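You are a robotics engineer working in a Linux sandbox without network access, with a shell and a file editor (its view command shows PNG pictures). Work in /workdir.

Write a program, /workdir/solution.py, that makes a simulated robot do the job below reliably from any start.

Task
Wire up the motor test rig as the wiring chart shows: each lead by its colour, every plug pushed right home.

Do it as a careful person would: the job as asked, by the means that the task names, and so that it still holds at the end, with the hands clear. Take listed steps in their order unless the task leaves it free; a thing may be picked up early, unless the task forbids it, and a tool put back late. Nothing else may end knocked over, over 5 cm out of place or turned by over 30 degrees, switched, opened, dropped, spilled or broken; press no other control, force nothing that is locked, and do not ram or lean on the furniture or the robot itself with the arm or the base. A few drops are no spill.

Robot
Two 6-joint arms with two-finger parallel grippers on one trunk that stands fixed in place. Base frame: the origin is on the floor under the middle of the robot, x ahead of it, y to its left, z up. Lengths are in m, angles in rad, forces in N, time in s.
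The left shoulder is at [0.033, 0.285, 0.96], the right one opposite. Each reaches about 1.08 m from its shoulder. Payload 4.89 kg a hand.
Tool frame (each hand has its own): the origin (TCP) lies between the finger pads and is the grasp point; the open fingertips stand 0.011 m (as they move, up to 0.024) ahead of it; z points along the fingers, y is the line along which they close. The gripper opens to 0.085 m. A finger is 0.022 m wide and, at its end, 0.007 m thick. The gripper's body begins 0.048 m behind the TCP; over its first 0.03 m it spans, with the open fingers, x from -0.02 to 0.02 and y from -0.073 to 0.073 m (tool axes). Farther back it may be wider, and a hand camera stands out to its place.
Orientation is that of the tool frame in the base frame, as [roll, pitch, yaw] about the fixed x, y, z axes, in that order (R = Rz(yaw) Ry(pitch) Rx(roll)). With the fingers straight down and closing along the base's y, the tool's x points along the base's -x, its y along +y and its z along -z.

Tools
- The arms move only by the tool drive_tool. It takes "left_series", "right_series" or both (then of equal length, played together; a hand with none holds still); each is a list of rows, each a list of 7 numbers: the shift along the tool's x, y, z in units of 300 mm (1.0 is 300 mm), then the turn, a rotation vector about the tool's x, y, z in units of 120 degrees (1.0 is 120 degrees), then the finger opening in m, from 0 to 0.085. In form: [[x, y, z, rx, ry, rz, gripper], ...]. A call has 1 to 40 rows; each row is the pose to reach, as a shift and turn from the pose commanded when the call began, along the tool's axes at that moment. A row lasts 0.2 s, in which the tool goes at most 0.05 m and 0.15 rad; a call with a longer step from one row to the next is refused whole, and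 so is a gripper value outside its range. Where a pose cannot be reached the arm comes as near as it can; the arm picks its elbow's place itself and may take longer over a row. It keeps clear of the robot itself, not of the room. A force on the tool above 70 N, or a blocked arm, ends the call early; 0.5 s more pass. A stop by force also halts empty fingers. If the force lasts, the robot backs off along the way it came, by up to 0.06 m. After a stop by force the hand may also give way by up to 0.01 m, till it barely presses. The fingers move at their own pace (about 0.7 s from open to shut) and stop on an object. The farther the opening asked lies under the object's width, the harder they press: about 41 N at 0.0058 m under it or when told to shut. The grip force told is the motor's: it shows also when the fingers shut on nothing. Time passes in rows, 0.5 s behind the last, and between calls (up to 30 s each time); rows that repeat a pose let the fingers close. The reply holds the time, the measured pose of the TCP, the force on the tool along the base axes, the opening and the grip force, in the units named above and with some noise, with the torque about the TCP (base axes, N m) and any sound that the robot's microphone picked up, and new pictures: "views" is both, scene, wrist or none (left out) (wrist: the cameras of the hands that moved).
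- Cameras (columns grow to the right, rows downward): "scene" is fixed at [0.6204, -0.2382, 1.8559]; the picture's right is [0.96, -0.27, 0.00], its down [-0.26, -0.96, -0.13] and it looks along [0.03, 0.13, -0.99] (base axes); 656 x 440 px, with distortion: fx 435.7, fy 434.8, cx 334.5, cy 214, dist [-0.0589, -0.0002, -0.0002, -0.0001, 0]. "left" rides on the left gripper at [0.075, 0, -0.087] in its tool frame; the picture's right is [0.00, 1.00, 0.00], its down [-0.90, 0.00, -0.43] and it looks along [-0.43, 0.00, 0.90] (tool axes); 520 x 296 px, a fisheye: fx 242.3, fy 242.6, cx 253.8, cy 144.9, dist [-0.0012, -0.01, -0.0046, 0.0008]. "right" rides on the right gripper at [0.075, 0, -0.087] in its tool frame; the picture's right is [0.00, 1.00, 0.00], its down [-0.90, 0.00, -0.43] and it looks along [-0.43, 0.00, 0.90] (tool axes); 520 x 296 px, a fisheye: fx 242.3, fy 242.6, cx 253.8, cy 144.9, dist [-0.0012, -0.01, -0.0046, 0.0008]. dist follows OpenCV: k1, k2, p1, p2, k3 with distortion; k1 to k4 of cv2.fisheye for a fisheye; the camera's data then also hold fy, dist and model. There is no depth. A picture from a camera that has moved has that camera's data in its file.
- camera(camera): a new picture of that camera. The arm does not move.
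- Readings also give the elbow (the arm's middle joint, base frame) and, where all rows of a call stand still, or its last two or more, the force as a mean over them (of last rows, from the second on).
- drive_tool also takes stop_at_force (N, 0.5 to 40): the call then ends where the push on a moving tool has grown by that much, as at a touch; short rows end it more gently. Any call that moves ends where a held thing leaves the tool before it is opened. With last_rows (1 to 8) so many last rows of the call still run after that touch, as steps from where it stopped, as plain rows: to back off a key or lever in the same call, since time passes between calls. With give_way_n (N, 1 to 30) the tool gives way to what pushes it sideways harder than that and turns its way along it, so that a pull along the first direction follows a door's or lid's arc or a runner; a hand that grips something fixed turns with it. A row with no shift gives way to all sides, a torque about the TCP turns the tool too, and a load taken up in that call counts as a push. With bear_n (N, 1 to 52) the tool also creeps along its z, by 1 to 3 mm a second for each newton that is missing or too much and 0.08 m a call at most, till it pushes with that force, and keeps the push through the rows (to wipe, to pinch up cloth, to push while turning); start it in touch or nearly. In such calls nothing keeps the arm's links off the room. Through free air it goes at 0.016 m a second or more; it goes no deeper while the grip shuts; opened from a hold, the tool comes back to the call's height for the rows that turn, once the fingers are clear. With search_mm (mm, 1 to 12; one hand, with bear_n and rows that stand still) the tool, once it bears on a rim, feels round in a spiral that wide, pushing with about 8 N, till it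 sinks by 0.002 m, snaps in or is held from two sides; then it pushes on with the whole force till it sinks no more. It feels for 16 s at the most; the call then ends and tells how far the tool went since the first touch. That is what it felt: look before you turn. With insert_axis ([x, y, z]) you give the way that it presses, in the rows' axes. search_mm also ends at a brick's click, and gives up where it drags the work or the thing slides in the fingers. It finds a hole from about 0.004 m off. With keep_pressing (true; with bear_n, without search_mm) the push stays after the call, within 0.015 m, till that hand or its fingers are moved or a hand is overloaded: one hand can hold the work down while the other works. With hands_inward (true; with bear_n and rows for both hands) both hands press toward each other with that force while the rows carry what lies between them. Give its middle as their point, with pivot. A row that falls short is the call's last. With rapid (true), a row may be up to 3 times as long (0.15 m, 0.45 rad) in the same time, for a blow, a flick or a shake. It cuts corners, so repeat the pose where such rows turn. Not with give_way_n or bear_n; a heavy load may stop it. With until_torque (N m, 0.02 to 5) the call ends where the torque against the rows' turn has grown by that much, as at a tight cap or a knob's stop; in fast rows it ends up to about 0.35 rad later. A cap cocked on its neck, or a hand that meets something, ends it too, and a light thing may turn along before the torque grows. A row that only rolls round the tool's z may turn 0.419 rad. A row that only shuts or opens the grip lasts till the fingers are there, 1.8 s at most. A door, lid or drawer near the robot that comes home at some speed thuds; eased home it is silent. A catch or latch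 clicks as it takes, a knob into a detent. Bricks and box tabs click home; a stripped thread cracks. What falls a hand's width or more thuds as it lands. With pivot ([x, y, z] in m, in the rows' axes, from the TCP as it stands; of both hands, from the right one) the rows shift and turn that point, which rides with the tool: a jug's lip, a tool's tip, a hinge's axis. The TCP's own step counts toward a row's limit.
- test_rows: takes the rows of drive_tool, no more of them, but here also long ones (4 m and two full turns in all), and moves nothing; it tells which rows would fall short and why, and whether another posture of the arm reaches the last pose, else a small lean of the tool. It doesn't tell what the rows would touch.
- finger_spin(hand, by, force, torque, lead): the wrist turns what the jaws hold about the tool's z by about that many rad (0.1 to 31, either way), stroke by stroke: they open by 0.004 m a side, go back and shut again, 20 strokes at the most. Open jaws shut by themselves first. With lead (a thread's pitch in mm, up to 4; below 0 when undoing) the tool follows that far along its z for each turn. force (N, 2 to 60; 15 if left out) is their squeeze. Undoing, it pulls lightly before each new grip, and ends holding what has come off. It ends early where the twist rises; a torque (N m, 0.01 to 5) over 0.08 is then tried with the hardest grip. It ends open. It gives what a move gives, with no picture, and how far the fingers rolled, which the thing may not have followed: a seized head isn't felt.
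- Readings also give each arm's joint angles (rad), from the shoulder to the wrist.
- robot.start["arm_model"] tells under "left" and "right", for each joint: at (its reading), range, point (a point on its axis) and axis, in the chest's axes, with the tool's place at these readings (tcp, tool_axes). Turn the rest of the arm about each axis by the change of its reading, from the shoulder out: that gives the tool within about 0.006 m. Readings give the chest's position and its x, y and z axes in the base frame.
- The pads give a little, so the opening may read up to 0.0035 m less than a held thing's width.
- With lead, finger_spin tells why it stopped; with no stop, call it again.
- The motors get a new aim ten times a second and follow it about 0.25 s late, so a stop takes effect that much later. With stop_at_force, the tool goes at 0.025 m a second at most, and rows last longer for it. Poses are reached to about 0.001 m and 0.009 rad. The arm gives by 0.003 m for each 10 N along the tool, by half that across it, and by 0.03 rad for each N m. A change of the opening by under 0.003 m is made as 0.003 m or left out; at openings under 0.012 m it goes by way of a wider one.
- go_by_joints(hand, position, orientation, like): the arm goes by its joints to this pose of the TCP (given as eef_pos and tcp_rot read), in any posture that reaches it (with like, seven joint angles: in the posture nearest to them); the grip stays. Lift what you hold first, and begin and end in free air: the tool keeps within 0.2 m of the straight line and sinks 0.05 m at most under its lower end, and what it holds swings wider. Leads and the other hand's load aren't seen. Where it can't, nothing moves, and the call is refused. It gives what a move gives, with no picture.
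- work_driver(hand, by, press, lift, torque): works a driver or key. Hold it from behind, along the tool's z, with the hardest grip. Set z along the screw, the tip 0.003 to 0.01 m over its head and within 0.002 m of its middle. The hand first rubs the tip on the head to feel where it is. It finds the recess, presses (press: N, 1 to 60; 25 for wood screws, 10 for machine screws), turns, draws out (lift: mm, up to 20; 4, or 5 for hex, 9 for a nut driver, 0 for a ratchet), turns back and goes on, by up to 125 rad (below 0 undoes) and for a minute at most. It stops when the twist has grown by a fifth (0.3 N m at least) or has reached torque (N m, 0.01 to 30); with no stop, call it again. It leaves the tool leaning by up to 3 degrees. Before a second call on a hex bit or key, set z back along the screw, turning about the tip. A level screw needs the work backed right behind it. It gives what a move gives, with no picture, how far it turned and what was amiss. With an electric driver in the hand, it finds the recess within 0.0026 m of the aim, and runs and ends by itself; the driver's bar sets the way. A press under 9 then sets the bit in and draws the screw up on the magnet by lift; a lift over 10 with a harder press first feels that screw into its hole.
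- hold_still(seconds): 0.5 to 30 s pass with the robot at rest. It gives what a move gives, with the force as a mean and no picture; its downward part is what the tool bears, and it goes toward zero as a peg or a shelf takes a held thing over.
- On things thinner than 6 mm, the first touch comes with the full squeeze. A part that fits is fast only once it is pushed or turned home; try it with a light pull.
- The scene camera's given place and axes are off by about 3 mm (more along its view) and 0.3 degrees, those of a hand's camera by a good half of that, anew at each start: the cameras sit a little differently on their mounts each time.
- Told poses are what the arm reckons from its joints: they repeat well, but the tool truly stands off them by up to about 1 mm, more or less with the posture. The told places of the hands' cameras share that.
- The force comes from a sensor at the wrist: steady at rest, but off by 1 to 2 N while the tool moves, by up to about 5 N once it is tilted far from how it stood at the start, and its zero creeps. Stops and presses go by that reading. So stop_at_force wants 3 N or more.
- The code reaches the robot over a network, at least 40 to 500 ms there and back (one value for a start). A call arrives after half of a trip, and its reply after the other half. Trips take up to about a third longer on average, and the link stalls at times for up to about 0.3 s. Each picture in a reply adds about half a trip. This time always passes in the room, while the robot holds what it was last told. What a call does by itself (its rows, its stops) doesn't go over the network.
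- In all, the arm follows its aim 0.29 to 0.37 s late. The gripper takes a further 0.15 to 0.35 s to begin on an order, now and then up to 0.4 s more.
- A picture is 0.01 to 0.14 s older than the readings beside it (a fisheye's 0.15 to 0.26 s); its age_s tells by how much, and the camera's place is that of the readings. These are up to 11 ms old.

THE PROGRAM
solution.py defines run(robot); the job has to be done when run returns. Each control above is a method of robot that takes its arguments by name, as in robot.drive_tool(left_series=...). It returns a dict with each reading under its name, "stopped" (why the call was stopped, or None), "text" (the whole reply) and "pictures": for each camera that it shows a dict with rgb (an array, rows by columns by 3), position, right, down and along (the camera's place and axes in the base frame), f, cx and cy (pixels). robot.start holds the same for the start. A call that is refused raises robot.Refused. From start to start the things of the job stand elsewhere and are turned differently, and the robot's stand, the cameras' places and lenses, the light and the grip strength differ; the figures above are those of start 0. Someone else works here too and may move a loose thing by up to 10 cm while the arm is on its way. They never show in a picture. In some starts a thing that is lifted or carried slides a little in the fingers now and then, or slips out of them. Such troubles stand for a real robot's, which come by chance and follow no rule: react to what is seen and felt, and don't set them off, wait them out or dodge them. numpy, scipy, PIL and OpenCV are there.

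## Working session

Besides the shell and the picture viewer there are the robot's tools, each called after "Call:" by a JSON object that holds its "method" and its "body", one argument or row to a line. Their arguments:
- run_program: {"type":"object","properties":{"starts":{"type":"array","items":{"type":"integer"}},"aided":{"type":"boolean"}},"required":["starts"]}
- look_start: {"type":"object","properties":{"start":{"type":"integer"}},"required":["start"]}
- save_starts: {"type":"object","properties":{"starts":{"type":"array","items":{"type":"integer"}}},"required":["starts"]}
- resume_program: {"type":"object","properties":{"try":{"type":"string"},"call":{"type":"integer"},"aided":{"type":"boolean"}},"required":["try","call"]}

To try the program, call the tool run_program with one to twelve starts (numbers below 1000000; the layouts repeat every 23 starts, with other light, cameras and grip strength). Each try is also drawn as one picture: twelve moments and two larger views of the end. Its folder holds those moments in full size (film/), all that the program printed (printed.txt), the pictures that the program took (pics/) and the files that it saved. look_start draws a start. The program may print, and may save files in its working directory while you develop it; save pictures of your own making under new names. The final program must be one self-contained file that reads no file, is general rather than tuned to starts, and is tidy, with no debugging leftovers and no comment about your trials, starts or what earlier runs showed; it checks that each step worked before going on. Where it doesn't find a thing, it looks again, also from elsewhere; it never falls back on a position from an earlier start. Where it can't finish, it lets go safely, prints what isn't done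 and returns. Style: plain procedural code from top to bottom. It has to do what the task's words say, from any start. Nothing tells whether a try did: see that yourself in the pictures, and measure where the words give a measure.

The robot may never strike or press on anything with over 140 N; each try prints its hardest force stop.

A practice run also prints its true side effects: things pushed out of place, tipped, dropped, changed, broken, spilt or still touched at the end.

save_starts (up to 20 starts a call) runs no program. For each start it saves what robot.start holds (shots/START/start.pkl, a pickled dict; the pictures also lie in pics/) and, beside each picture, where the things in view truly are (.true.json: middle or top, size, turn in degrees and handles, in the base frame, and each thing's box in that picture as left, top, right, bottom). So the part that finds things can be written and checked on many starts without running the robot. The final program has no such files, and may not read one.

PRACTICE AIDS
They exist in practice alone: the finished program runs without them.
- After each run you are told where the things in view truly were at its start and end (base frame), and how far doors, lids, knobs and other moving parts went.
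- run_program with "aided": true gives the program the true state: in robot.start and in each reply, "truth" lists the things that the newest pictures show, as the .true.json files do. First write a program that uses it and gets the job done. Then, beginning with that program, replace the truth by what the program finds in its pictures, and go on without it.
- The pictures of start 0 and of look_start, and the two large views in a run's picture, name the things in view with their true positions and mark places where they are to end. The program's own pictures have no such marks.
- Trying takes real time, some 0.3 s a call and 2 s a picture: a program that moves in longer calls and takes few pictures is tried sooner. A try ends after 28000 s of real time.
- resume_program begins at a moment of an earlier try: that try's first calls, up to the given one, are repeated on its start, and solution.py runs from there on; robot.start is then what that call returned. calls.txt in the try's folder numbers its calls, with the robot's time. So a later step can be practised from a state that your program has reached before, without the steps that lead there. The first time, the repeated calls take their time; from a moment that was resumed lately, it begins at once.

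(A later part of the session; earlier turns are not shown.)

```bash
cd /workdir && cat src/a_head.py src/b_arm.py
```

```text
"""Wire up the motor test rig as its wiring chart shows.

The hand cameras find the row of sockets, the chart and the plugs. One plug at
a time is taken from above by its flat sides, carried level to its socket and
pushed home; every step is checked by sight or by feel before the next.

A plug's pose is [x, y, z, yaw, pitch] of the middle of its body; the rig's is
[x, y, z, yaw] of its leftmost socket; a tool's is (position, rotation matrix).
"""
from collections import Counter
from functools import lru_cache
from itertools import islice, permutations, product
from types import SimpleNamespace

import cv2
import numpy as np
from scipy.optimize import least_squares
from scipy.signal import find_peaks
from scipy.spatial.transform import Rotation

HANDS = ('left', 'right')
SIDE = {'left': 1, 'right': -1}
UP = np.array([0.0, 0.0, 1.0])

# The rig's make: its sockets from left to right.
RING_COLOURS = ['red', 'red', 'red', 'black', 'green', 'red', 'black', 'red', 'black', 'green']
RING_PLACES = np.array([0, 0.056, 0.147, 0.203, 0.259, 0.350, 0.406, 0.491, 0.545, 0.599])
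SOCKET_HEIGHT = 0.0518

# The bench, measured from the rig (along, back, up). A cabinet stands at its left end and a wall at its right.
BENCH_DEPTH, BENCH_SPAN = 0.285, (-0.21, 0.81)
CABINET_CORNER, WALL = (-0.215, 0.105, 0.135), 0.855
WRIST_ROOM = 0.08

# The leads' make. Hues are (log red/green, log green/blue) against the bench top.
COLOURS = ['red', 'yellow', 'black', 'green', 'blue']
HUES = {'red': (1.0, -0.05), 'green': (-0.85, 0.4), 'blue': (-0.54, -0.72), 'yellow': (0.06, 1.05)}
HALF_LENGTH, HALF_WIDTH, PIN, CORD_LENGTH = 0.017, 0.007, 0.018, 0.44

# How much red, green and blue light the chart's inks take from the paper, in the order of COLOURS.
INKS = np.array([(0.25, 0.67, 0.7), (0.16, 0.28, 0.95), (0.56, 0.58, 0.59), (0.68, 0.37, 0.63), (0.76, 0.61, 0.22)])


def box(*spans):
    return np.array(list(product(*spans)), float)


def cone(*rings):
    return np.array([[x, r * np.cos(a), r * np.sin(a)] for x, r in rings for a in np.arange(8) * np.pi / 4])


# A plug's parts as the corners of convex solids, x along its pin.
BODY = np.array([corner + 0.0033 * np.sign(corner) * out / np.linalg.norm(out)
                 for corner in box((-0.0147, 0.014), (-0.0038, 0.0038), (-0.0038, 0.0038))
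                 for out in box((0, 1), (0, 1), (0, 1))[1:]])
SLEEVE = cone((-0.017, 0.0054), (-0.031, 0.003))
NOSE = cone((0.019, 0.0035), (0.037, 0.0035))
TAIL = cone((-0.032, 0.005), (-0.046, 0.011))

WIDE, AJAR, NARROW = 0.085, 0.026, 0.016

# Points all over the gripper, ajar, in its tool frame: fingers and links, body, camera, connector.
GRIPPER = np.concatenate([
    *(box(np.linspace(-1, 1, 5) * np.interp(z, [-0.013, -0.01], [0.019, 0.011]),
          np.linspace(-1, 1, 13) * np.interp(z, [-0.047, -0.013, -0.01, 0.011, 0.023],
                                             [0.073, 0.046, 0.028, 0.028, 0.021]), [z])
      for z in np.arange(0.0234, -0.1, -0.006)),
    box(np.linspace(-0.04, 0.04, 7), np.linspace(-0.045, 0.045, 7), np.arange(-0.078, -0.18, -0.01)),
    box(np.linspace(0.05, 0.095, 4), np.linspace(-0.025, 0.025, 5), (-0.107, -0.087, -0.07)),
    box((-0.07, -0.055), (-0.02, 0, 0.02), (-0.135, -0.115, -0.095))])

PLUG_LEANS, CORD_LEANS = (0.25, 0.45, 0.1, 0.6), (0.0, 0.25, -0.25, 0.45, -0.45, 0.6, -0.6)
NO_CORDS = np.zeros((0, 3))
ENTRIES = box(np.arange(-6, 7) * 0.004, np.arange(-3, 4) * 0.008)
LINK, ROOM_CELL = 0.005, 0.003
ROUNDS = 60


# ---------------------------------------------------------------- geometry

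def heading(yaw):
    """The level directions ahead and to the left of this yaw."""
    return np.array([np.cos(yaw), np.sin(yaw), 0.0]), np.array([-np.sin(yaw), np.cos(yaw), 0.0])


def wrap(angle):
    return (angle + np.pi) % (2 * np.pi) - np.pi


def axes_of(yaw, pitch=0.0):
    """Columns: ahead (raised by pitch), left, up."""
    ahead, left = heading(yaw)
    c, s = np.cos(pitch), np.sin(pitch)
    return np.array([c * ahead + s * UP, left, c * UP - s * ahead]).T


def tool_axes(yaw, lean):
    """Fingers down and leaning ahead, the camera behind them."""
    return axes_of(yaw, lean) * [-1, 1, -1]


def tip_reach(width):
    """How far the fingertips stand ahead of the TCP at this opening."""
    return 0.011 + 0.013 * np.sqrt(max(0.0, 1 - (width / WIDE) ** 2))


def sockets_of(rig):
    return rig[:3] - np.outer(RING_PLACES, heading(rig[3])[1])


def before_rig(rig, along, back, up):
    """The point so far along the row of sockets, back from it and above the bench."""
    ahead, left = heading(rig[3])
    along, back, up = (np.asarray(v)[..., None] for v in (along, back, up))
    return rig[:3] - along * left - back * ahead + (up - SOCKET_HEIGHT) * UP


def from_rig(rig, points):
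    """The reverse: along, back and up of these points."""
    ahead, left = heading(rig[3])
    return (rig[:3] - points) @ left, (rig[:3] - points) @ ahead, points[..., 2] - rig[2] + SOCKET_HEIGHT


def in_socket(rig, index, depth=PIN):
    """The pose of a plug whose pin is so deep in this socket."""
    return np.r_[before_rig(rig, RING_PLACES[index], HALF_LENGTH + PIN - depth, SOCKET_HEIGHT), rig[3], 0]


def project(pic, points):
    """Base frame points to pixels of a hand camera."""
    q = (points - pic['position']) @ pic['axes'].T
    k = pic['dist']
    rho = np.hypot(q[..., 0], q[..., 1]) + 1e-12
    t = np.minimum(np.arctan2(rho, q[..., 2]), 1.6)
    t2 = t * t
    s = t * (1 + t2 * (k[0] + t2 * (k[1] + t2 * (k[2] + t2 * k[3])))) / rho
    return np.stack([pic['f'] * q[..., 0] * s + pic['cx'], pic['fy'] * q[..., 1] * s + pic['cy']], -1)


def rays(pic, pixels):
    """Pixels of a hand camera to directions in the base frame."""
    x, y = (pixels[..., 0] - pic['cx']) / pic['f'], (pixels[..., 1] - pic['cy']) / pic['fy']
    k = pic['dist']
    t = r = np.hypot(x, y) + 1e-12
    for _ in range(8):
        t2 = t * t
        t = np.minimum(r / (1 + t2 * (k[0] + t2 * (k[1] + t2 * (k[2] + t2 * k[3])))), 1.6)
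    return np.stack([x / r * np.sin(t), y / r * np.sin(t), np.cos(t)], -1) @ pic['axes']


def sample(pic, image, points):
    """The image's values at a grid of points; zero outside the picture."""
    uv = project(pic, points).astype(np.float32)
    return cv2.remap(image, uv[..., 0], uv[..., 1], cv2.INTER_LINEAR)


# ---------------------------------------------------------------- the arms

def tool_pose(w, hand):
    return np.array(w.now[hand + '_eef_pos']), Rotation.from_euler('xyz', w.now[hand + '_tcp_rot']).as_matrix()


def opening(w, hand):
    return w.now[hand + '_gripper_width']


def force(w, hand):
    mean = w.now.get(hand + '_mean force')
    return np.array(w.now[hand + '_contact_force'] if mean is None or w.now['stopped'] else mean)


def arm_pose(w, hand, joints):
    """The tool's pose, the Jacobian and the wrist's place at these joint angles."""
    model = w.robot.start['arm_model'][hand]
    R, t = np.array(w.now['chest axes']).T, np.array(w.now['chest position'])
    points, axes = [], []
    turns = Rotation.from_rotvec(np.array(model['axis']) * (joints - model['at'])[:, None]).as_matrix()
    for point, axis, turn in zip(np.array(model['point']), model['axis'], turns):
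        points.append(R @ point + t)
        axes.append(R @ axis)
        t, R = t + R @ (point - turn @ point), R @ turn
    tcp = R @ model['tcp'] + t
    return tcp, R @ np.array(model['tool_axes']).T, np.r_[np.cross(axes, tcp - points).T, np.array(axes).T], points[4]


def near_furniture(w, points, margin=0.0):
    """Which of these points lie within this margin of the cabinet or the wall."""
    along, back, up = from_rig(w.rig, points)
    end, front, top = CABINET_CORNER
    return (along < end + margin) & (back > front - margin) & (up < top + margin) | (along > WALL - margin)


def ease(w, hand, pose):
    """How far the elbow is bent at this pose; 0 where it is out of reach or the wrist would meet the furniture."""
    model = w.robot.start['arm_model'][hand]
    joints = np.array(model['at'])
    low, high = np.array(model['range']).T
    for _ in range(50):
        p, R, J, wrist = arm_pose(w, hand, joints)
        error = np.r_[pose[0] - p, Rotation.from_matrix(pose[1] @ R.T).as_rotvec()]
        if np.abs(error).max() < 1e-3:
            return joints[3] * (abs(joints[6]) < high[6] - 0.15 and not near_furniture(w, wrist, WRIST_ROOM))
        change = J.T @ np.linalg.solve(J @ J.T + 1e-4 * np.eye(6), error)
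        joints = np.clip(joints + change * min(1, 0.3 / np.abs(change).max()), low, high)
    return 0.0


def can_reach(w, hand, *poses):
    return all(ease(w, hand, pose) > 0.4 for pose in poses)


def yaw_and_lean(R):
    return np.arctan2(-R[0, 1], R[1, 1]), np.arctan2(-R[2, 0], -R[2, 2])


def between(start, poses, step):
    """Poses a row apart. The yaw never passes through 'backwards', where the wrist's range ends."""
    out = []
    for end in poses:
        a, b = np.array(yaw_and_lean(start[1])), np.array(yaw_and_lean(end[1]))
        turn = 0.135 * min(1, step / 0.02)
        n = max(1, int(np.ceil(max(np.linalg.norm(end[0] - start[0]) / step, np.linalg.norm(b - a) / turn))))
        out += [(start[0] + (end[0] - start[0]) * t, tool_axes(*(a + (b - a) * t))) for t in np.arange(1, n) / n]
        out.append(end)
        start = end
    return out


def row_for(w, hand, pose):
    p, R = w.aim[hand]
    shift, turn = R.T @ (pose[0] - p), Rotation.from_matrix(R.T @ pose[1]).as_rotvec()
    return np.r_[shift / 0.3, turn / np.radians(120), w.grip[hand]].tolist()


def drive(w, paths, grips=None, step=0.04, hold=2, **options):
    """Lead each hand through its poses. Tells whether nothing stopped it."""
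    w.grip.update(grips or {})
    series = {hand: between(w.aim[hand], poses, step) for hand, poses in paths.items()}
    length = max(map(len, series.values())) + hold
    for first in range(0, length, 40):
        last = min(first + 40, length)
        parts = {hand: [poses[min(i, len(poses) - 1)] for i in range(first, last)] for hand, poses in series.items()}
        rows = {hand + '_series': [row_for(w, hand, pose) for pose in part] for hand, part in parts.items()}
        try:
            w.now = w.robot.drive_tool(**rows, **options)
        except w.robot.Refused:
            return False
        w.sounds |= {sound for sound in ('snap', 'pop') if sound in str(w.now.get('heard'))}
        for hand, part in parts.items():
            w.aim[hand] = tool_pose(w, hand) if w.now['stopped'] else part[-1]
        if w.now['stopped']:
            return False
    return True


def move(w, hand, *poses, grip=None, **options):
    return drive(w, {hand: poses}, None if grip is None else {hand: grip}, **options)


def shifted(pose, shift):
    return pose[0] + shift, pose[1]


def set_grip(w, hand, width):
    return move(w, hand, w.aim[hand], grip=width)


def settle(w, hand, pose):
    """After a stop the commanded pose is known only roughly: correct it by where the hand came to rest."""
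    for _ in range(2):
        p, R = tool_pose(w, hand)
        if np.linalg.norm(p - pose[0]) < 0.0009 and Rotation.from_matrix(R.T @ pose[1]).magnitude() < 0.012:
            break
        w.aim[hand] = p, R
        move(w, hand, pose)
```

```bash
cd /workdir && cat src/c_see.py src/d_plug.py
```

```text
# ---------------------------------------------------------------- pictures

def look(w, hand):
    """A new picture of this hand's camera, its mount corrected, in colours relative to the bench top."""
    pic = dict(w.robot.camera(camera=hand)['pictures'][hand])
    u, _, vt = np.linalg.svd([pic['right'], pic['down'], pic['along']])
    pic['axes'] = u @ vt
    pic['tool'], pic['width'] = tool_pose(w, hand), opening(w, hand)
    pic['position'] = pic['position'] + pic['tool'][1] @ w.mount[hand]
    rgb = pic['rgb'].astype(np.float32) + 4
    rows, columns = rgb.shape[:2]
    pic['log'] = np.log(rgb / np.median(rgb[:int(0.57 * rows), columns // 6:-columns // 6].reshape(-1, 3), axis=0))
    pic['clear'] = past_the_fingers(pic)
    return pic


def past_the_fingers(pic):
    """The pixels that show the room, not the gripper or the lens's rim."""
    mask = np.zeros(pic['rgb'].shape[:2], np.uint8)
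    cv2.circle(mask, (int(pic['cx']), int(pic['cy'])), int(0.98 * pic['f']), 1, -1)
    tcp, R = pic['tool']
    gap, tip = pic['width'] / 2, tip_reach(pic['width']) - 0.001
    finger = [(0, 0), (0.008, 0), (0.015, -0.012), (0.015, -0.04), (0, -0.04)]
    link = [(0.003, -0.038), (0.033, -0.035), (0.06, -0.07), (0.003, -0.07)]
    for side in (-1, 1):
        for outline, half in ((finger, 0.011), (link, 0.016)):
            corners = np.array([(x, side * (gap + y), tip + z) for x in (-half, half) for y, z in outline])
            cv2.fillConvexPoly(mask, cv2.convexHull(project(pic, tcp + corners @ R.T).round().astype(np.int32)), 0)
    mask[-12:] = 0
    return cv2.erode(mask, np.ones((3, 3), np.uint8)) > 0


def mount_error(pics):
    """How far the camera stands off its told place, from the outline of its own open fingers."""
    pic = pics[-1]
    tcp, R = pic['tool']
    grey = np.median([p['rgb'].mean(axis=2) for p in pics], axis=0).astype(np.float32)
    edges = []
    for side in (-1, 1):
        y = side * (pic['width'] / 2 + 0.0003)
        for a, b, out in (((0.0096, y + side * 0.002, 0.01), (0.0096, y + side * 0.0055, 0.01), (0, 0, 1)),
                          ((0.006, y, 0.01), (-0.008, y, 0.01), (0, 0, 1)),
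                          ((-0.0118, y, 0.006), (-0.0118, y, -0.016), (-1, 0, 0))):
            edges += [(p, np.subtract(b, a), out) for p in np.linspace(a, b, 6)]
    points, alongs, outs = np.array(edges).transpose(1, 0, 2)

    def pixels(p, mm):
        return project(pic, tcp + (p - mm / 1000) @ R.T)

    mm = np.zeros(3)
    for reach in (10, 4, 3):
        uv = pixels(points, mm)
        t = pixels(points + 0.05 * alongs, mm) - uv
        n = np.c_[-t[:, 1], t[:, 0]] / np.linalg.norm(t, axis=1)[:, None]
        n *= np.sign(np.sum(n * (pixels(points + 0.001 * outs, mm) - uv), axis=1))[:, None]
        s = np.arange(-reach, reach + 0.01, 0.25)
        q = (uv[:, None] + s[None, :, None] * n[:, None]).astype(np.float32)
        profiles = cv2.remap(grey, q[..., 0], q[..., 1], cv2.INTER_CUBIC)
        slope = np.gradient(cv2.GaussianBlur(profiles, (0, 1), 2), axis=1)
        weight = np.clip(slope - 0.6 * slope.max(axis=1, keepdims=True), 0, None) + 1e-9
        seen = uv + n * (weight @ s / weight.sum(axis=1))[:, None]
        mm = least_squares(lambda x: np.r_[np.sum((pixels(points, x) - seen) * n, axis=1), 0.15 * x],
                           mm, loss='cauchy', f_scale=0.5).x
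    return mm / 1000


def hues_of(pic, blur):
    logs = cv2.GaussianBlur(pic['log'], (0, 0), blur)
    return logs[..., 0] - logs[..., 1], logs[..., 1] - logs[..., 2], logs.max(axis=2)


def closed(image, size):
    return cv2.morphologyEx(image, cv2.MORPH_CLOSE, cv2.getStructuringElement(cv2.MORPH_ELLIPSE, (size, size)))


def shares(pic):
    """For each lead, how much each pixel looks like it, from 0 to 1. 'jet' is a black that no shadow reaches."""
    if 'shares' not in pic:
        rg, gb, light = hues_of(pic, 0.6)
        out = {}
        for colour, hue in HUES.items():
            size = np.hypot(*hue)
            along, across = (rg * hue[0] + gb * hue[1]) / size, np.abs(rg * hue[1] - gb * hue[0]) / size
            out[colour] = (np.clip(along / (0.85 * size), 0, 1)
                           * np.clip(1.6 - across / (0.07 + 0.3 * np.abs(along)), 0, 1))
        out['black'] = (np.clip((0.8 - np.exp(light - closed(light, 37))) / 0.36, 0, 1)
                        * np.clip((0.42 - np.hypot(rg + 0.05, gb + 0.17)) / 0.15, 0, 1))
        darkest = cv2.GaussianBlur(pic['log'], (0, 0), 0.6).min(axis=2)
        out['jet'] = np.clip(np.maximum(0.8 - np.exp(light - closed(darkest, 13)),
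                                        0.7 - np.exp(light - closed(darkest, 25))) / 0.3, 0, 1)
        pic['shares'] = {colour: share.astype(np.float32) for colour, share in out.items()}
    return pic['shares']


# ---------------------------------------------------------------- the rig

def ring_blobs(pic):
    rg, gb, _ = hues_of(pic, 0.8)
    out = {}
    for colour, mask in (('red', rg > 0.4), ('green', (rg < -0.3) & (gb > 0.05))):
        _, _, stats, middles = cv2.connectedComponentsWithStats((mask & pic['clear']).astype(np.uint8))
        out[colour] = middles[(stats[:, 4] >= 8) & (stats[:, 4] <= 900)]
    return out


def guess_rig(pics):
    """Take each two red spots for each two red sockets, and keep the pose that explains most spots."""
    blobs = [ring_blobs(pic) for pic in pics]
    reds = [place for place, colour in zip(RING_PLACES, RING_COLOURS) if colour == 'red']
    best, best_score = None, 6
    for pic, spots in zip(pics, blobs):
        downs = [d / -d[2] for d in rays(pic, spots['red']) if d[2] < -0.1]
        for d1, d2 in [(d1, d2) for d1 in downs for d2 in downs if d1[1] > d2[1]]:
            yaw = np.arctan2(d2[0] - d1[0], d1[1] - d2[1])
            for a, b in [(a, b) for a in reds for b in reds if a < b and abs(yaw) < 0.7]:
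                drop = (b - a) / np.linalg.norm(d1 - d2)
                rig = np.r_[pic['position'] + drop * d1 + a * heading(yaw)[1], yaw]
                score = sum(max(0, 1 - (np.linalg.norm(found[colour] - uv, axis=1).min() / 5) ** 2)
                            for other, found in zip(pics, blobs)
                            for uv, colour in zip(project(other, sockets_of(rig)), RING_COLOURS)
                            if len(found.get(colour, ())))
                if score > best_score:
                    best, best_score = rig, score
    return best


def find_ring(pic, near, yaw):
    """The pixel of the middle of the socket ring near this point, or None."""
    cell, n, k = 0.0005, 36, 24
    g = np.arange(-n, n + 1) * cell
    left = heading(yaw)[1]
    grid = near + g[None, :, None] * left + g[:, None, None] * UP
    if sample(pic, pic['clear'].astype(np.float32), grid).min() < 0.5:
        return None
    patch = sample(pic, np.exp(pic['log']), grid)
    r = np.hypot(g[None], g[:, None])
    face = np.median(patch[(r > 0.012) & (r < 0.016)], axis=0)
    ink = np.median(patch[(r > 0.003) & (r < 0.007)], axis=0) - face
    share = np.clip((patch - face) @ ink / max(ink @ ink, 0.01), -0.2, 1.2).astype(np.float32)
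    r = r[n - k:n + k + 1, n - k:n + k + 1]
    rim = np.where((r > 0.006) & (r < 0.012), np.clip((0.009 - r) / 0.001, -1, 1), 0)
    rim = np.where(rim > 0, rim / rim[rim > 0].sum(), rim / -rim[rim < 0].sum()).astype(np.float32)
    score = cv2.matchTemplate(share, rim, cv2.TM_CCORR)
    j, i = np.unravel_index(np.argmax(score), score.shape)
    if score[j, i] < 0.4 or min(i, j) == 0 or max(i, j) == len(score) - 1:
        return None
    across, up = [at - (n - k) + 0.5 * (a - c) / min(a - 2 * b + c, -1e-9)
                  for at, (a, b, c) in ((i, score[j, i - 1:i + 2]), (j, score[j - 1:j + 2, i]))]
    return project(pic, near + cell * (across * left + up * UP))


def fit_rig(pics, rig):
    """The rig's pose that best explains the rings in these pictures, or None."""
    ahead, left = heading(rig[3])
    for _ in range(2):
        seen = [(pic, i, find_ring(pic, socket, rig[3])) for pic in pics for i, socket in enumerate(sockets_of(rig))
                if abs((socket - pic['position']) @ left) < 1.1 * (socket - pic['position']) @ ahead]
        seen = [s for s in seen if s[2] is not None]
        if len({i for _, i, _ in seen}) < 4:
            return None
        fit = least_squares(lambda x: np.concatenate([project(pic, sockets_of(x)[i]) - uv for pic, i, uv in seen]),
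                            rig, loss='soft_l1', f_scale=0.5)
        rig = fit.x
    return rig if np.median(np.abs(fit.fun)) < 1 else None


def wire_rows(pic, rig):
    """How many lines across the chart meet its wires in each order, counting those that meet all ten."""
    votes = Counter()
    along, rise = np.meshgrid(np.arange(-0.1, 0.7, 0.001), np.arange(-0.12, 0.14, 0.001))
    for slant in np.arange(-0.08, 0.081, 0.02):
        height = rise + slant * (along - 0.3)
        grid = before_rig(rig, along, -0.28 - 0.55 * height, 0.135 + 0.83 * height)
        sheet = cv2.GaussianBlur(sample(pic, np.exp(pic['log']), grid), (0, 0), 1)
        ink = 1 - sheet / (cv2.morphologyEx(sheet, cv2.MORPH_CLOSE, np.ones((1, 17))) + 1e-6)
        for row in ink * sample(pic, pic['clear'].astype(np.float32), grid)[..., None]:
            peaks = find_peaks(row.max(axis=1), height=0.25, distance=8)[0]
            wires = [COLOURS[k] for k in np.argmax(row[peaks] @ INKS.T, axis=1)]
            if sorted(wires) == sorted(2 * COLOURS):
                votes[tuple(wires)] += 1
    return votes


# ---------------------------------------------------------------- the plugs

def placed(plug, part):
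    return plug[:3] + part @ axes_of(*plug[3:]).T


def outside_by(pic, corners, pixels):
    """How many pixels these lie outside the outline of a convex solid."""
    uv = cv2.convexHull(project(pic, corners).astype(np.float32))[:, 0].astype(float)
    t = np.roll(uv, -1, axis=0) - uv
    n = np.c_[t[:, 1], -t[:, 0]] / (np.linalg.norm(t, axis=1)[:, None] + 1e-9)
    return (n @ pixels.T - np.sum(n * uv, axis=1)[:, None]).max(axis=0)


def off_plug(pic, plug, pixels):
    return np.minimum(outside_by(pic, placed(plug, BODY), pixels), outside_by(pic, placed(plug, SLEEVE), pixels))


def plug_pixels(pic, colour, plug, margin):
    """The pixels round a plug, their share of its colour, and their weight (low where another lead covers them)."""
    rows, columns = pic['clear'].shape
    scale = pic['f'] / np.linalg.norm(plug[:3] - pic['position'])
    u, v = project(pic, plug[:3])
    r = 1.3 * scale * (0.035 + margin)
    us, vs = np.meshgrid(np.arange(max(0, int(u - r)), min(columns, int(u + r))),
                         np.arange(max(0, int(v - r)), min(rows, int(v + r))))
    pixels = np.c_[us.ravel(), vs.ravel()][pic['clear'][vs.ravel(), us.ravel()]]
    off = off_plug(pic, plug, pixels)
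    ends = np.minimum(outside_by(pic, placed(plug, NOSE), pixels), outside_by(pic, placed(plug, TAIL), pixels))
    pixels = pixels[(off < margin * scale + 1.5) & ((ends > 0.5) | (off < 0) | (margin > 0.01))]
    at = pixels[:, 1], pixels[:, 0]
    other = np.max([shares(pic)[c][at] for c in HUES if c != colour], axis=0)
    return pixels, shares(pic)[colour][at], np.clip(1.3 - 2 * other, 0.15, 1)


def fit_plug(pics, colour, guess, spread):
    """The plug's pose whose outline fits these pictures, and the overlap in each.

    spread: how far it may lie from the guess, along its own axes and in yaw and pitch.
    """
    unit = np.diag([0.001, 0.001, 0.001, 0.03, 0.03])
    prior = 0.7 * np.diag(unit) / spread
    unit[:3, :3] *= 0
    unit[:3, :3] += 0.001 * axes_of(guess[3]).T
    x = np.zeros(5)
    for margin, soft in ((0.007, 1.2), (0.005, 0.65)):
        views = [(pic, *plug_pixels(pic, colour, guess + x @ unit, margin)) for pic in pics]

        def drawn(x, pic, pixels):
            return 0.5 - 0.5 * np.tanh(off_plug(pic, guess + x @ unit, pixels) / (2 * soft))

        def misfit(x):
            return np.concatenate([(drawn(x, pic, pixels) - share) * weight
                                   for pic, pixels, share, weight in views] + [prior * x])

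        def slopes(x):
            here = misfit(x)
            return np.array([(misfit(x + 0.05 * e) - here) / 0.05 for e in np.eye(5)]).T

        x = x + least_squares(lambda d: misfit(x + d), np.zeros(5), lambda d: slopes(x + d),
                              max_nfev=12, ftol=1e-3, x_scale=3.0).x
    overlaps = [np.minimum(drawn(x, pic, pixels), share) @ weight
                / max(np.maximum(drawn(x, pic, pixels), share) @ weight, 50)
                for pic, pixels, share, weight in views]
    return guess + x @ unit, min(overlaps)


def hide(pic, rig, plugged):
    """A copy of the picture in which the rig and the plugs in these sockets count as unseen."""
    mask = pic['clear'].astype(np.uint8)
    solids = [before_rig(rig, *box((along, along + 0.033), (-0.1, 0.002), (0.012, 0.08)).T)
              for along in -0.03 + 0.033 * np.arange(20)]
    solids += [placed(in_socket(rig, i), box((-0.033, 0.02), (-0.0095, 0.0095), (-0.0095, 0.0095))) for i in plugged]
    for corners in solids:
        cv2.fillConvexPoly(mask, cv2.convexHull(project(pic, corners).round().astype(np.int32)), 0)
    return dict(pic, shares=shares(pic), clear=mask > 0)


def plug_at(pic, colour, place):
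    """The lying plug that best explains the blot at this place, and how plain it is by its outline and its cord."""
    pixels, share, weight = plug_pixels(pic, colour, np.r_[place, 0, 0], 0.025)
    trials = [np.r_[place + shift * heading(yaw)[0], yaw, 0]
              for yaw in np.arange(-12, 12) * np.pi / 12 for shift in (-0.004, 0.002, 0.008)]
    trials.sort(key=lambda t: -(share - 0.5) * weight @ (off_plug(pic, t, pixels) < 0))
    other_way = next(t for t in trials if np.cos(t[3] - trials[0][3]) < 0)
    fits = [fit_plug([pic], colour, t, [0.02, 0.02, 0.0003, 1, 0.01]) for t in (trials[0], other_way)]
    return max(((plug, overlap + LINK * len(trace_cord([pic], colour, plug, 24))) for plug, overlap in fits),
               key=lambda fit: fit[1])


def bench_grid(rig, cell, up):
    return before_rig(rig, *np.meshgrid(np.arange(*BENCH_SPAN, cell), np.arange(-0.1, BENCH_DEPTH, cell)), up)


def on_bench(rig, points):
    """Which of these points lie where a plug's middle can."""
    along, back, _ = from_rig(rig, points)
    return ((along > BENCH_SPAN[0] + 0.01) & (along < BENCH_SPAN[1] - 0.01) & (back < BENCH_DEPTH - 0.01)
            & ((back > 0.023) | (along < -0.06) | (along > RING_PLACES[-1] + 0.05)))


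def find_plugs(pic, colour, rig):
    """The loose plugs of this colour in a picture, as (pose, plainness)."""
    cell = 0.002
    grid = bench_grid(rig, cell, HALF_WIDTH)
    own = sample(pic, shares(pic)[colour] * pic['clear'], grid) > 0.5
    covered = sample(pic, lead_share(pic), grid) > 0.4
    seen = own | covered & (cv2.morphologyEx(own.astype(np.uint8), cv2.MORPH_CLOSE, np.ones((5, 5))) > 0)
    sight = pic['position'] - grid
    seen &= np.linalg.norm(sight, axis=2) < 1.8 * sight[..., 2]
    depth = cell * cv2.GaussianBlur(cv2.distanceTransform(seen.astype(np.uint8), cv2.DIST_L2, 5), (0, 0), 2.5)
    peaks = (depth > 0.003) & (depth < 0.014) & (depth >= cv2.dilate(depth, np.ones((11, 11)))) & on_bench(rig, grid)
    fits = [plug_at(pic, colour, place) for place in grid[peaks][np.argsort(-depth[peaks])][:5]]
    return [(plug, plainness) for plug, plainness in fits if plainness > 0.72 and on_bench(rig, plug[:3])]


def loose_plugs(pics, colour, rig):
    """The loose plugs of this colour in these pictures, the plainest first."""
    plugs = []
    for plug, _ in sorted((f for pic in pics for f in find_plugs(pic, colour, rig)), key=lambda f: -f[1]):
        if all(np.linalg.norm(plug[:3] - p[:3]) > 0.014 for p in plugs):
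            plugs.append(np.r_[plug[:3], wrap(plug[3]), 0])
    return plugs


def gap_at(pic, colour, rig, index):
    """How far the plug in this socket stands out from home; None if there is none."""
    pic = hide(pic, rig, [])
    fits = [fit_plug([pic], colour, in_socket(rig, index, PIN - gap), [0.01, 0.0007, 0.0001, 0.04, 0.005])
            for gap in (0.0, 0.008)]
    plug, overlap = max(fits, key=lambda fit: fit[1])
    gap = from_rig(rig, plug[:3])[1] - HALF_LENGTH
    return gap if overlap > 0.6 and abs(gap) < PIN else None


# ---------------------------------------------------------------- what is in the way

def lead_share(pic, but=None, black='black'):
    """How much each pixel looks like any lead but this one."""
    others = [shares(pic)[black if colour == 'black' else colour] for colour in COLOURS if colour != but]
    return np.max(others, axis=0) - 0.3 * shares(pic).get(but, 0)


def sees(pic, points):
    return sample(pic, pic['clear'].astype(np.float32), points) > 0.9


def as_seen(pics, images, points):
    """The values at a grid of points in the image of the nearest camera that sees them; 0 where none does."""
    far = [np.linalg.norm(points - pic['position'], axis=-1) + 10 * ~sees(pic, points) for pic in pics]
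    values = [sample(pic, image, points) * sees(pic, points) for pic, image in zip(pics, images)]
    return np.choose(np.argmin(far, axis=0), values)


def in_all(pics, images, points):
    """Which points show in the image of the nearest camera that sees them, and about there in the others' too."""
    about = [(sample(pic, cv2.dilate(image, np.ones((3, 3))), points) > 0.25) | ~sees(pic, points)
             for pic, image in zip(pics, images)]
    return (as_seen(pics, images, points) > 0.35) & np.all(about, axis=0)


def cord_share(pic, colour):
    return (shares(pic)[colour] + shares(pic)['jet' if colour == 'black' else colour]) / 2


def trace_cord(pics, colour, plug, links):
    """Points a link apart along the cord from this plug's tail: the smoothest line on its colour, or under others."""
    own = [np.minimum(1.5 * cord_share(pic, colour), 1) for pic in pics]
    evidence = [np.maximum(image, np.minimum(0.6 * lead_share(pic, colour, 'jet'), 0.4)) for pic, image in zip(pics, own)]
    turns = np.linspace(-0.5, 0.5, 9)
    paths, yaws, scores = placed(plug, np.array([[[-0.031, 0, -0.004]]])), plug[3:4] + np.pi, np.zeros(1)
    for _ in range(links):
        yaws = yaws[:, None] + turns
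        points = paths[:, -1:] + LINK * np.stack([np.cos(yaws), np.sin(yaws), 0 * yaws], axis=-1)
        scores = scores[:, None] + as_seen(pics, evidence, points) - 2 * turns ** 2
        points, yaws, scores = points.reshape(-1, 3), yaws.ravel(), scores.ravel()
        order = np.argsort(-scores)
        states = np.c_[points / 0.0015, yaws / 0.2][order].round()
        keep = order[np.sort(np.unique(states, axis=0, return_index=True)[1])[:150]]
        paths = np.concatenate([paths[keep // len(turns)], points[keep, None]], axis=1)
        yaws, scores = yaws[keep], scores[keep]
    return paths[0, :np.argmax(np.cumsum(as_seen(pics, own, paths[:1])[0] - 0.3)) + 1]


def cord_ends(w, pics, colour):
    """Poses for a plug at the places where this lead's cord thickens or goes out of sight."""
    grid = bench_grid(w.rig, 0.002, 0.003)
    own = in_all(pics, [cord_share(pic, colour) for pic in pics], grid)
    thick = cv2.GaussianBlur(own.astype(np.float32), (0, 0), 2) > 0.7
    points = grid[own & (cv2.dilate(thick.astype(np.uint8), np.ones((7, 7))) == 0)]
    near = np.linalg.norm(points[:, None] - points, axis=2) < 0.04
    outward = (points - near @ points / near.sum(axis=1)[:, None]) * (near.sum(axis=1) > 8)[:, None]
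    ends = []
    for k in np.argsort(-np.linalg.norm(outward, axis=1)):
        yaw = np.arctan2(outward[k, 1], outward[k, 0])
        end = np.r_[points[k] + 0.03 * heading(yaw)[0] + 0.004 * UP, yaw, 0]
        if (np.linalg.norm(outward[k]) > 0.013 and from_rig(w.rig, end[:3])[1] < BENCH_DEPTH - 0.04
                and all(np.linalg.norm(end[:3] - other[:3]) > 0.02 for other in ends)):
            ends.append(end)
    return ends


def room_map(w, pics, colour, moving=None):
    """How far each place on the bench lies from all leads, save this one's stretch that is to move (or all of it)."""
    grid = bench_grid(w.rig, ROOM_CELL, 0.003)
    stays = moving is not None and np.linalg.norm(grid[..., None, :2] - moving[:, :2], axis=-1).min(axis=-1) > 0.014
    taken = np.zeros(grid.shape[:2], bool)
    for pic in pics:
        taken |= as_seen([pic], [lead_share(pic, colour, 'jet')], grid) > 0.25
        taken |= (as_seen([pic], [cord_share(pic, colour)], grid) > 0.35) & stays
    return ROOM_CELL * cv2.distanceTransform((~taken).astype(np.uint8), cv2.DIST_L2, 5)


def room_at(w, room, points):
    along, back, _ = from_rig(w.rig, points)
    row, column = (back + 0.1) / ROOM_CELL, (along - BENCH_SPAN[0]) / ROOM_CELL
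    return room[tuple(np.clip(np.round(v).astype(int), 0, n - 1) for v, n in zip((row, column), room.shape))]


def cords_near(pics, colour, plug):
    """The points that other cords take up round a plug: along it, across it, and above the bench.

    The first picture is the one taken from straight behind the plug.
    """
    points = box(np.arange(-0.05, 0.0601, 0.0025), np.arange(-13, 14) * 0.0025, np.arange(0.002, 0.05, 0.004))
    grid = placed(plug, points - HALF_WIDTH * UP).reshape(27, -1, 3)
    taken = in_all(pics, [lead_share(pic, black='jet') for pic in pics], grid).ravel()
    foreign = in_all(pics[:1], [lead_share(pics[0], colour, 'jet')], grid).ravel()
    foreign &= outside_by(pics[0], placed(plug, NOSE), project(pics[0], grid.reshape(-1, 3))) > 1.5
    return points[taken & ((np.abs(points[:, 1]) > 0.011) | foreign & (points[:, 0] < 0.018))]


def has_room(w, pose):
    """Whether the gripper, ajar, can come straight down to this pose past the rig, its plugs and the furniture."""
    points = pose[0] + GRIPPER @ pose[1].T
    along, back, up = from_rig(w.rig, points)
    rig = (along > -0.06) & (along < RING_PLACES[-1] + 0.05) & (
        (back < 0.017) & (up < 0.017) | (back < 0.004) & (up < 0.084) | (back < -0.02) & (up < 0.13))
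    plugs = [(np.abs(along - RING_PLACES[i]) < 0.011) & (back < 0.052) & (up < SOCKET_HEIGHT + 0.011) for i in w.plugged]
    return not np.any([rig, *plugs, near_furniture(w, points)])
```

```bash
cd /workdir && cat src/e_plan.py src/z_dev.py build.sh brief.py
```

```text
# ---------------------------------------------------------------- the order of work

def cord_between(one, other):
    """Roughly how a lead lies between two plugs."""
    t = np.linspace(0, 1, 60)[:, None]
    a, b = (placed(plug, np.array([[0.017, 0, 0], [-0.031, 0, 0], [-1.031, 0, 0]])) for plug in (one, other))
    apart = b[1] - a[1]
    splay = apart / np.linalg.norm(apart) * max(0.0, 0.5 - 2 * np.linalg.norm(apart))
    for size in np.arange(0.02, 0.32, 0.01):
        curve = ((1 - t) ** 3 * a[1] + 3 * t * (1 - t) ** 2 * (a[1] + size * (a[2] - a[1] - splay))
                 + 3 * t * t * (1 - t) * (b[1] + size * (b[2] - b[1] + splay)) + t ** 3 * b[1])
        if np.linalg.norm(np.diff(curve, axis=0), axis=1).sum() > CORD_LENGTH:
            break
    return np.r_[np.linspace(a[0], a[1], 6), curve, np.linspace(b[1], b[0], 6)]


def pair_up(w, loose):
    """A loose plug for each open socket, so that no lead's ends cross."""
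    plugs = {}
    for colour, found in loose.items():
        sockets = [i for i in open_sockets(w) if w.wiring[i] == colour]
        found = sorted(found[:len(sockets)], key=lambda plug: from_rig(w.rig, plug[:3])[0])
        if len(found) == 1:
            sockets.sort(key=lambda i: abs(RING_PLACES[i] - from_rig(w.rig, found[0][:3])[0]))
        plugs.update(zip(sockets, found))
    return plugs


def next_socket(w, plugs):
    """The socket to fill first, in the order that drags and lays the fewest cords over plugs still to be taken.

    A plug stays where it lies when its mate is carried off, but turns its tail after it. A socket that has given trouble makes way for the others.
    """
    mate = {i: j for i, j in permutations(range(len(w.wiring)), 2) if w.wiring[i] == w.wiring[j]}

    along = {i: from_rig(w.rig, plug[:3])[0] for i, plug in plugs.items()}

    def end(i, done, mate_done):
        if done or i not in plugs:
            return in_socket(w.rig, i)
        apart = RING_PLACES[mate[i]] - along[i]
        turn = np.interp(abs(apart), [0.12, 0.24], [0, mate_done]) * (w.rig[3] + np.sign(apart) - plugs[i][3])
        return plugs[i] + [0, 0, 0, turn, 0]

    @lru_cache(None)
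    def covers(i, done, mate_done, j):
        cord = cord_between(end(i, done, mate_done), end(mate[i], mate_done, done))
        return np.exp(-(np.linalg.norm((cord - plugs[j][:3])[:, :2], axis=1).min() / 0.03) ** 2)

    def cost(j, left):
        low, high = sorted((along[j], RING_PLACES[j]))
        passed = sum(0.3 if k == mate[j] else 0.4 if mate[j] in left else 0.6
                     for k in left - {j} if low - 0.02 < along[k] < high + 0.02)
        return passed + sum(covers(i, i not in left, mate[i] not in left, j) for i in mate
                            if i < mate[i] and j not in (i, mate[i]) and not {i, mate[i]} <= left)

    @lru_cache(None)
    def best(left):
        return min((cost(j, left) + best(left - {j}) for j in left), default=0)

    every = frozenset(plugs)
    return min(every, key=lambda j: cost(j, every) + best(every - {j}) + 0.4 * (w.tries[j] // 3))


def open_sockets(w):
    return [i for i in range(len(w.wiring)) if i not in w.plugged]


import pickle, time, traceback
ROUNDS = 30
_look, _run, _drive = look, run, drive
DEV = SimpleNamespace(n=0, truth=[], log=None, t=time.time())
np.set_printoptions(suppress=True, linewidth=250)


def note(*a):
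    if DEV.log is None: DEV.log = open('log.txt', 'w')
    print(*a, file=DEV.log, flush=True)


class Tap:
    def __init__(self, robot):
        self.r, self.start, self.Refused, self.calls = robot, robot.start, robot.Refused, 0
    def __getattr__(self, name):
        def call(**kw):
            out = getattr(self.r, name)(**kw)
            self.calls += 1
            if name == 'camera': DEV.truth = out.get('truth') or []
            extra = [l for l in out['text'].split('\n') if any(k in l for k in ('sound', 'heard', 'click', 'thud', 'short', 'microphone'))]
            if extra: note('      TEXT', extra, repr(out.get('heard')))
            return out
        return call


def drive(w, paths, grips=None, **kw):
    want = {h: p[-1] for h, p in paths.items()}
    ok = _drive(w, paths, grips, **kw)
    text = f"      c{w.robot.calls} t{w.now['clock']:.1f}"
    for h in paths:
        p, R = tool_pose(w, h)
        text += f" {h[0]} {p.round(3)} e{((p - want[h][0]) * 1000).round(1)} r{(Rotation.from_matrix(R @ want[h][1].T).as_rotvec() * 1000).round(0)} F{force(w, h).round(0)} w{opening(w, h):.4f}"
    note(text, '' if ok else w.now['stopped'][:90])
    return ok


def true_plugs(colour=None):
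    out = []
    for t in DEV.truth:
        if t['name'].endswith('plug') and (colour is None or t['name'].startswith(colour)):
            yaw = np.radians(t.get('yaw', 0) + 90); pitch = np.radians(90 - t.get('tilt', 90))
            out.append(np.r_[t['centre'] - 0.009 * axes_of(yaw, pitch)[:, 0], yaw, pitch])
    return out


def look(w, hand):
    pic = _look(w, hand)
    DEV.n += 1
    pickle.dump(dict({k: v for k, v in pic.items() if k not in ('log', 'clear')}, truth=DEV.truth, hand=hand, clock=w.now['clock'],
                     rig=w.rig, rigs=w.rigs, plugged=set(w.plugged), held=w.held, call=w.robot.calls), open(f'p{DEV.n:03d}.pkl', 'wb'))
    return pic


def report(w, tag, hand, colour, plug, overlap):
    text = f"  p{DEV.n:03d} {tag} {hand[0]} {colour} {np.round(plug, 3)} ov {overlap:.2f}"
    T = true_plugs(colour)
    if T:
        t = min(T, key=lambda t: np.linalg.norm(t[:3] - plug[:3]))
        err = lambda p: np.r_[axes_of(t[3]).T @ (p[:3] - t[:3]) * 1000, np.degrees(wrap(p[3:] - t[3:]))].round(1)
        text += f' err {err(plug)}'
        if tag == 'front': text += f' held-err {err(held_plug(w, hand))}'
    note(text)


def run(robot):
    try:
        _run(Tap(robot))
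    except Exception:
        note(traceback.format_exc()); print(traceback.format_exc()[-600:])
    note('real time', round(time.time() - DEV.t))
#!/bin/bash
cd /workdir; if [ "$1" = final ]; then cat src/[a-y]_*.py > solution.py; else cat src/[a-z]_*.py > solution.py; fi; python3 -m py_compile solution.py
"""one short line per round"""
import sys,re,glob
for pat in sys.argv[1:]:
  for d in sorted(glob.glob(f'/workdir/runs/{pat}')):
    t=open(d+'/log.txt').read(); R=re.split(r'^(?=ROUND)',t,flags=re.M); out=[]
    for r in R[1:]:
        m=re.search(r'socket (\d) (\w+)',r); s=(m[1]+m[2][0].replace('b','k' if m[2]=='black' else 'b')) if m else '--'
        main=r.split('inspect')[0]
        if 'take held' in r:
            e=re.search(r'way \((\S+), (?:np.float64)?\(?([\d.]+)',r)
            if e and float(e[2]): s+='e'
            n=main.count('\npush ')
            s+='' if n==2 and 'snap' in main else f'!p{n}'
            if 'searched' in main: s+='S'
        elif 'way None' in r: s+=':cords'
        elif 'take blocked []' in r: s+=':reach'
        elif 'take blocked' in r: s+=':blk'
        elif 'take missed' in r: s+=':miss'
        if '\ncord ' in r:
            s+='T'
            k=r.split('\ncord ')[1].split('\n')
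            if 'stopped' in k[1]: s+='x'
        if "'pop'" in r: s+='[POP]'
        if 'thud' in r: s+='[THUD]'
        if 'was blocked' in r: s+='[ARM]'
        if 'left the' in r or 'slipped' in r: s+='[SLIP]'
        if 'out of reach' in r: s+='[REACH]'
        if 'Traceback' in r: s+='[CRASH]'
        out.append(s)
    n=int(d.split('start')[-1])
    print(d.split('/')[-1],f'L{n%23}',len(out),' '.join(out))
```

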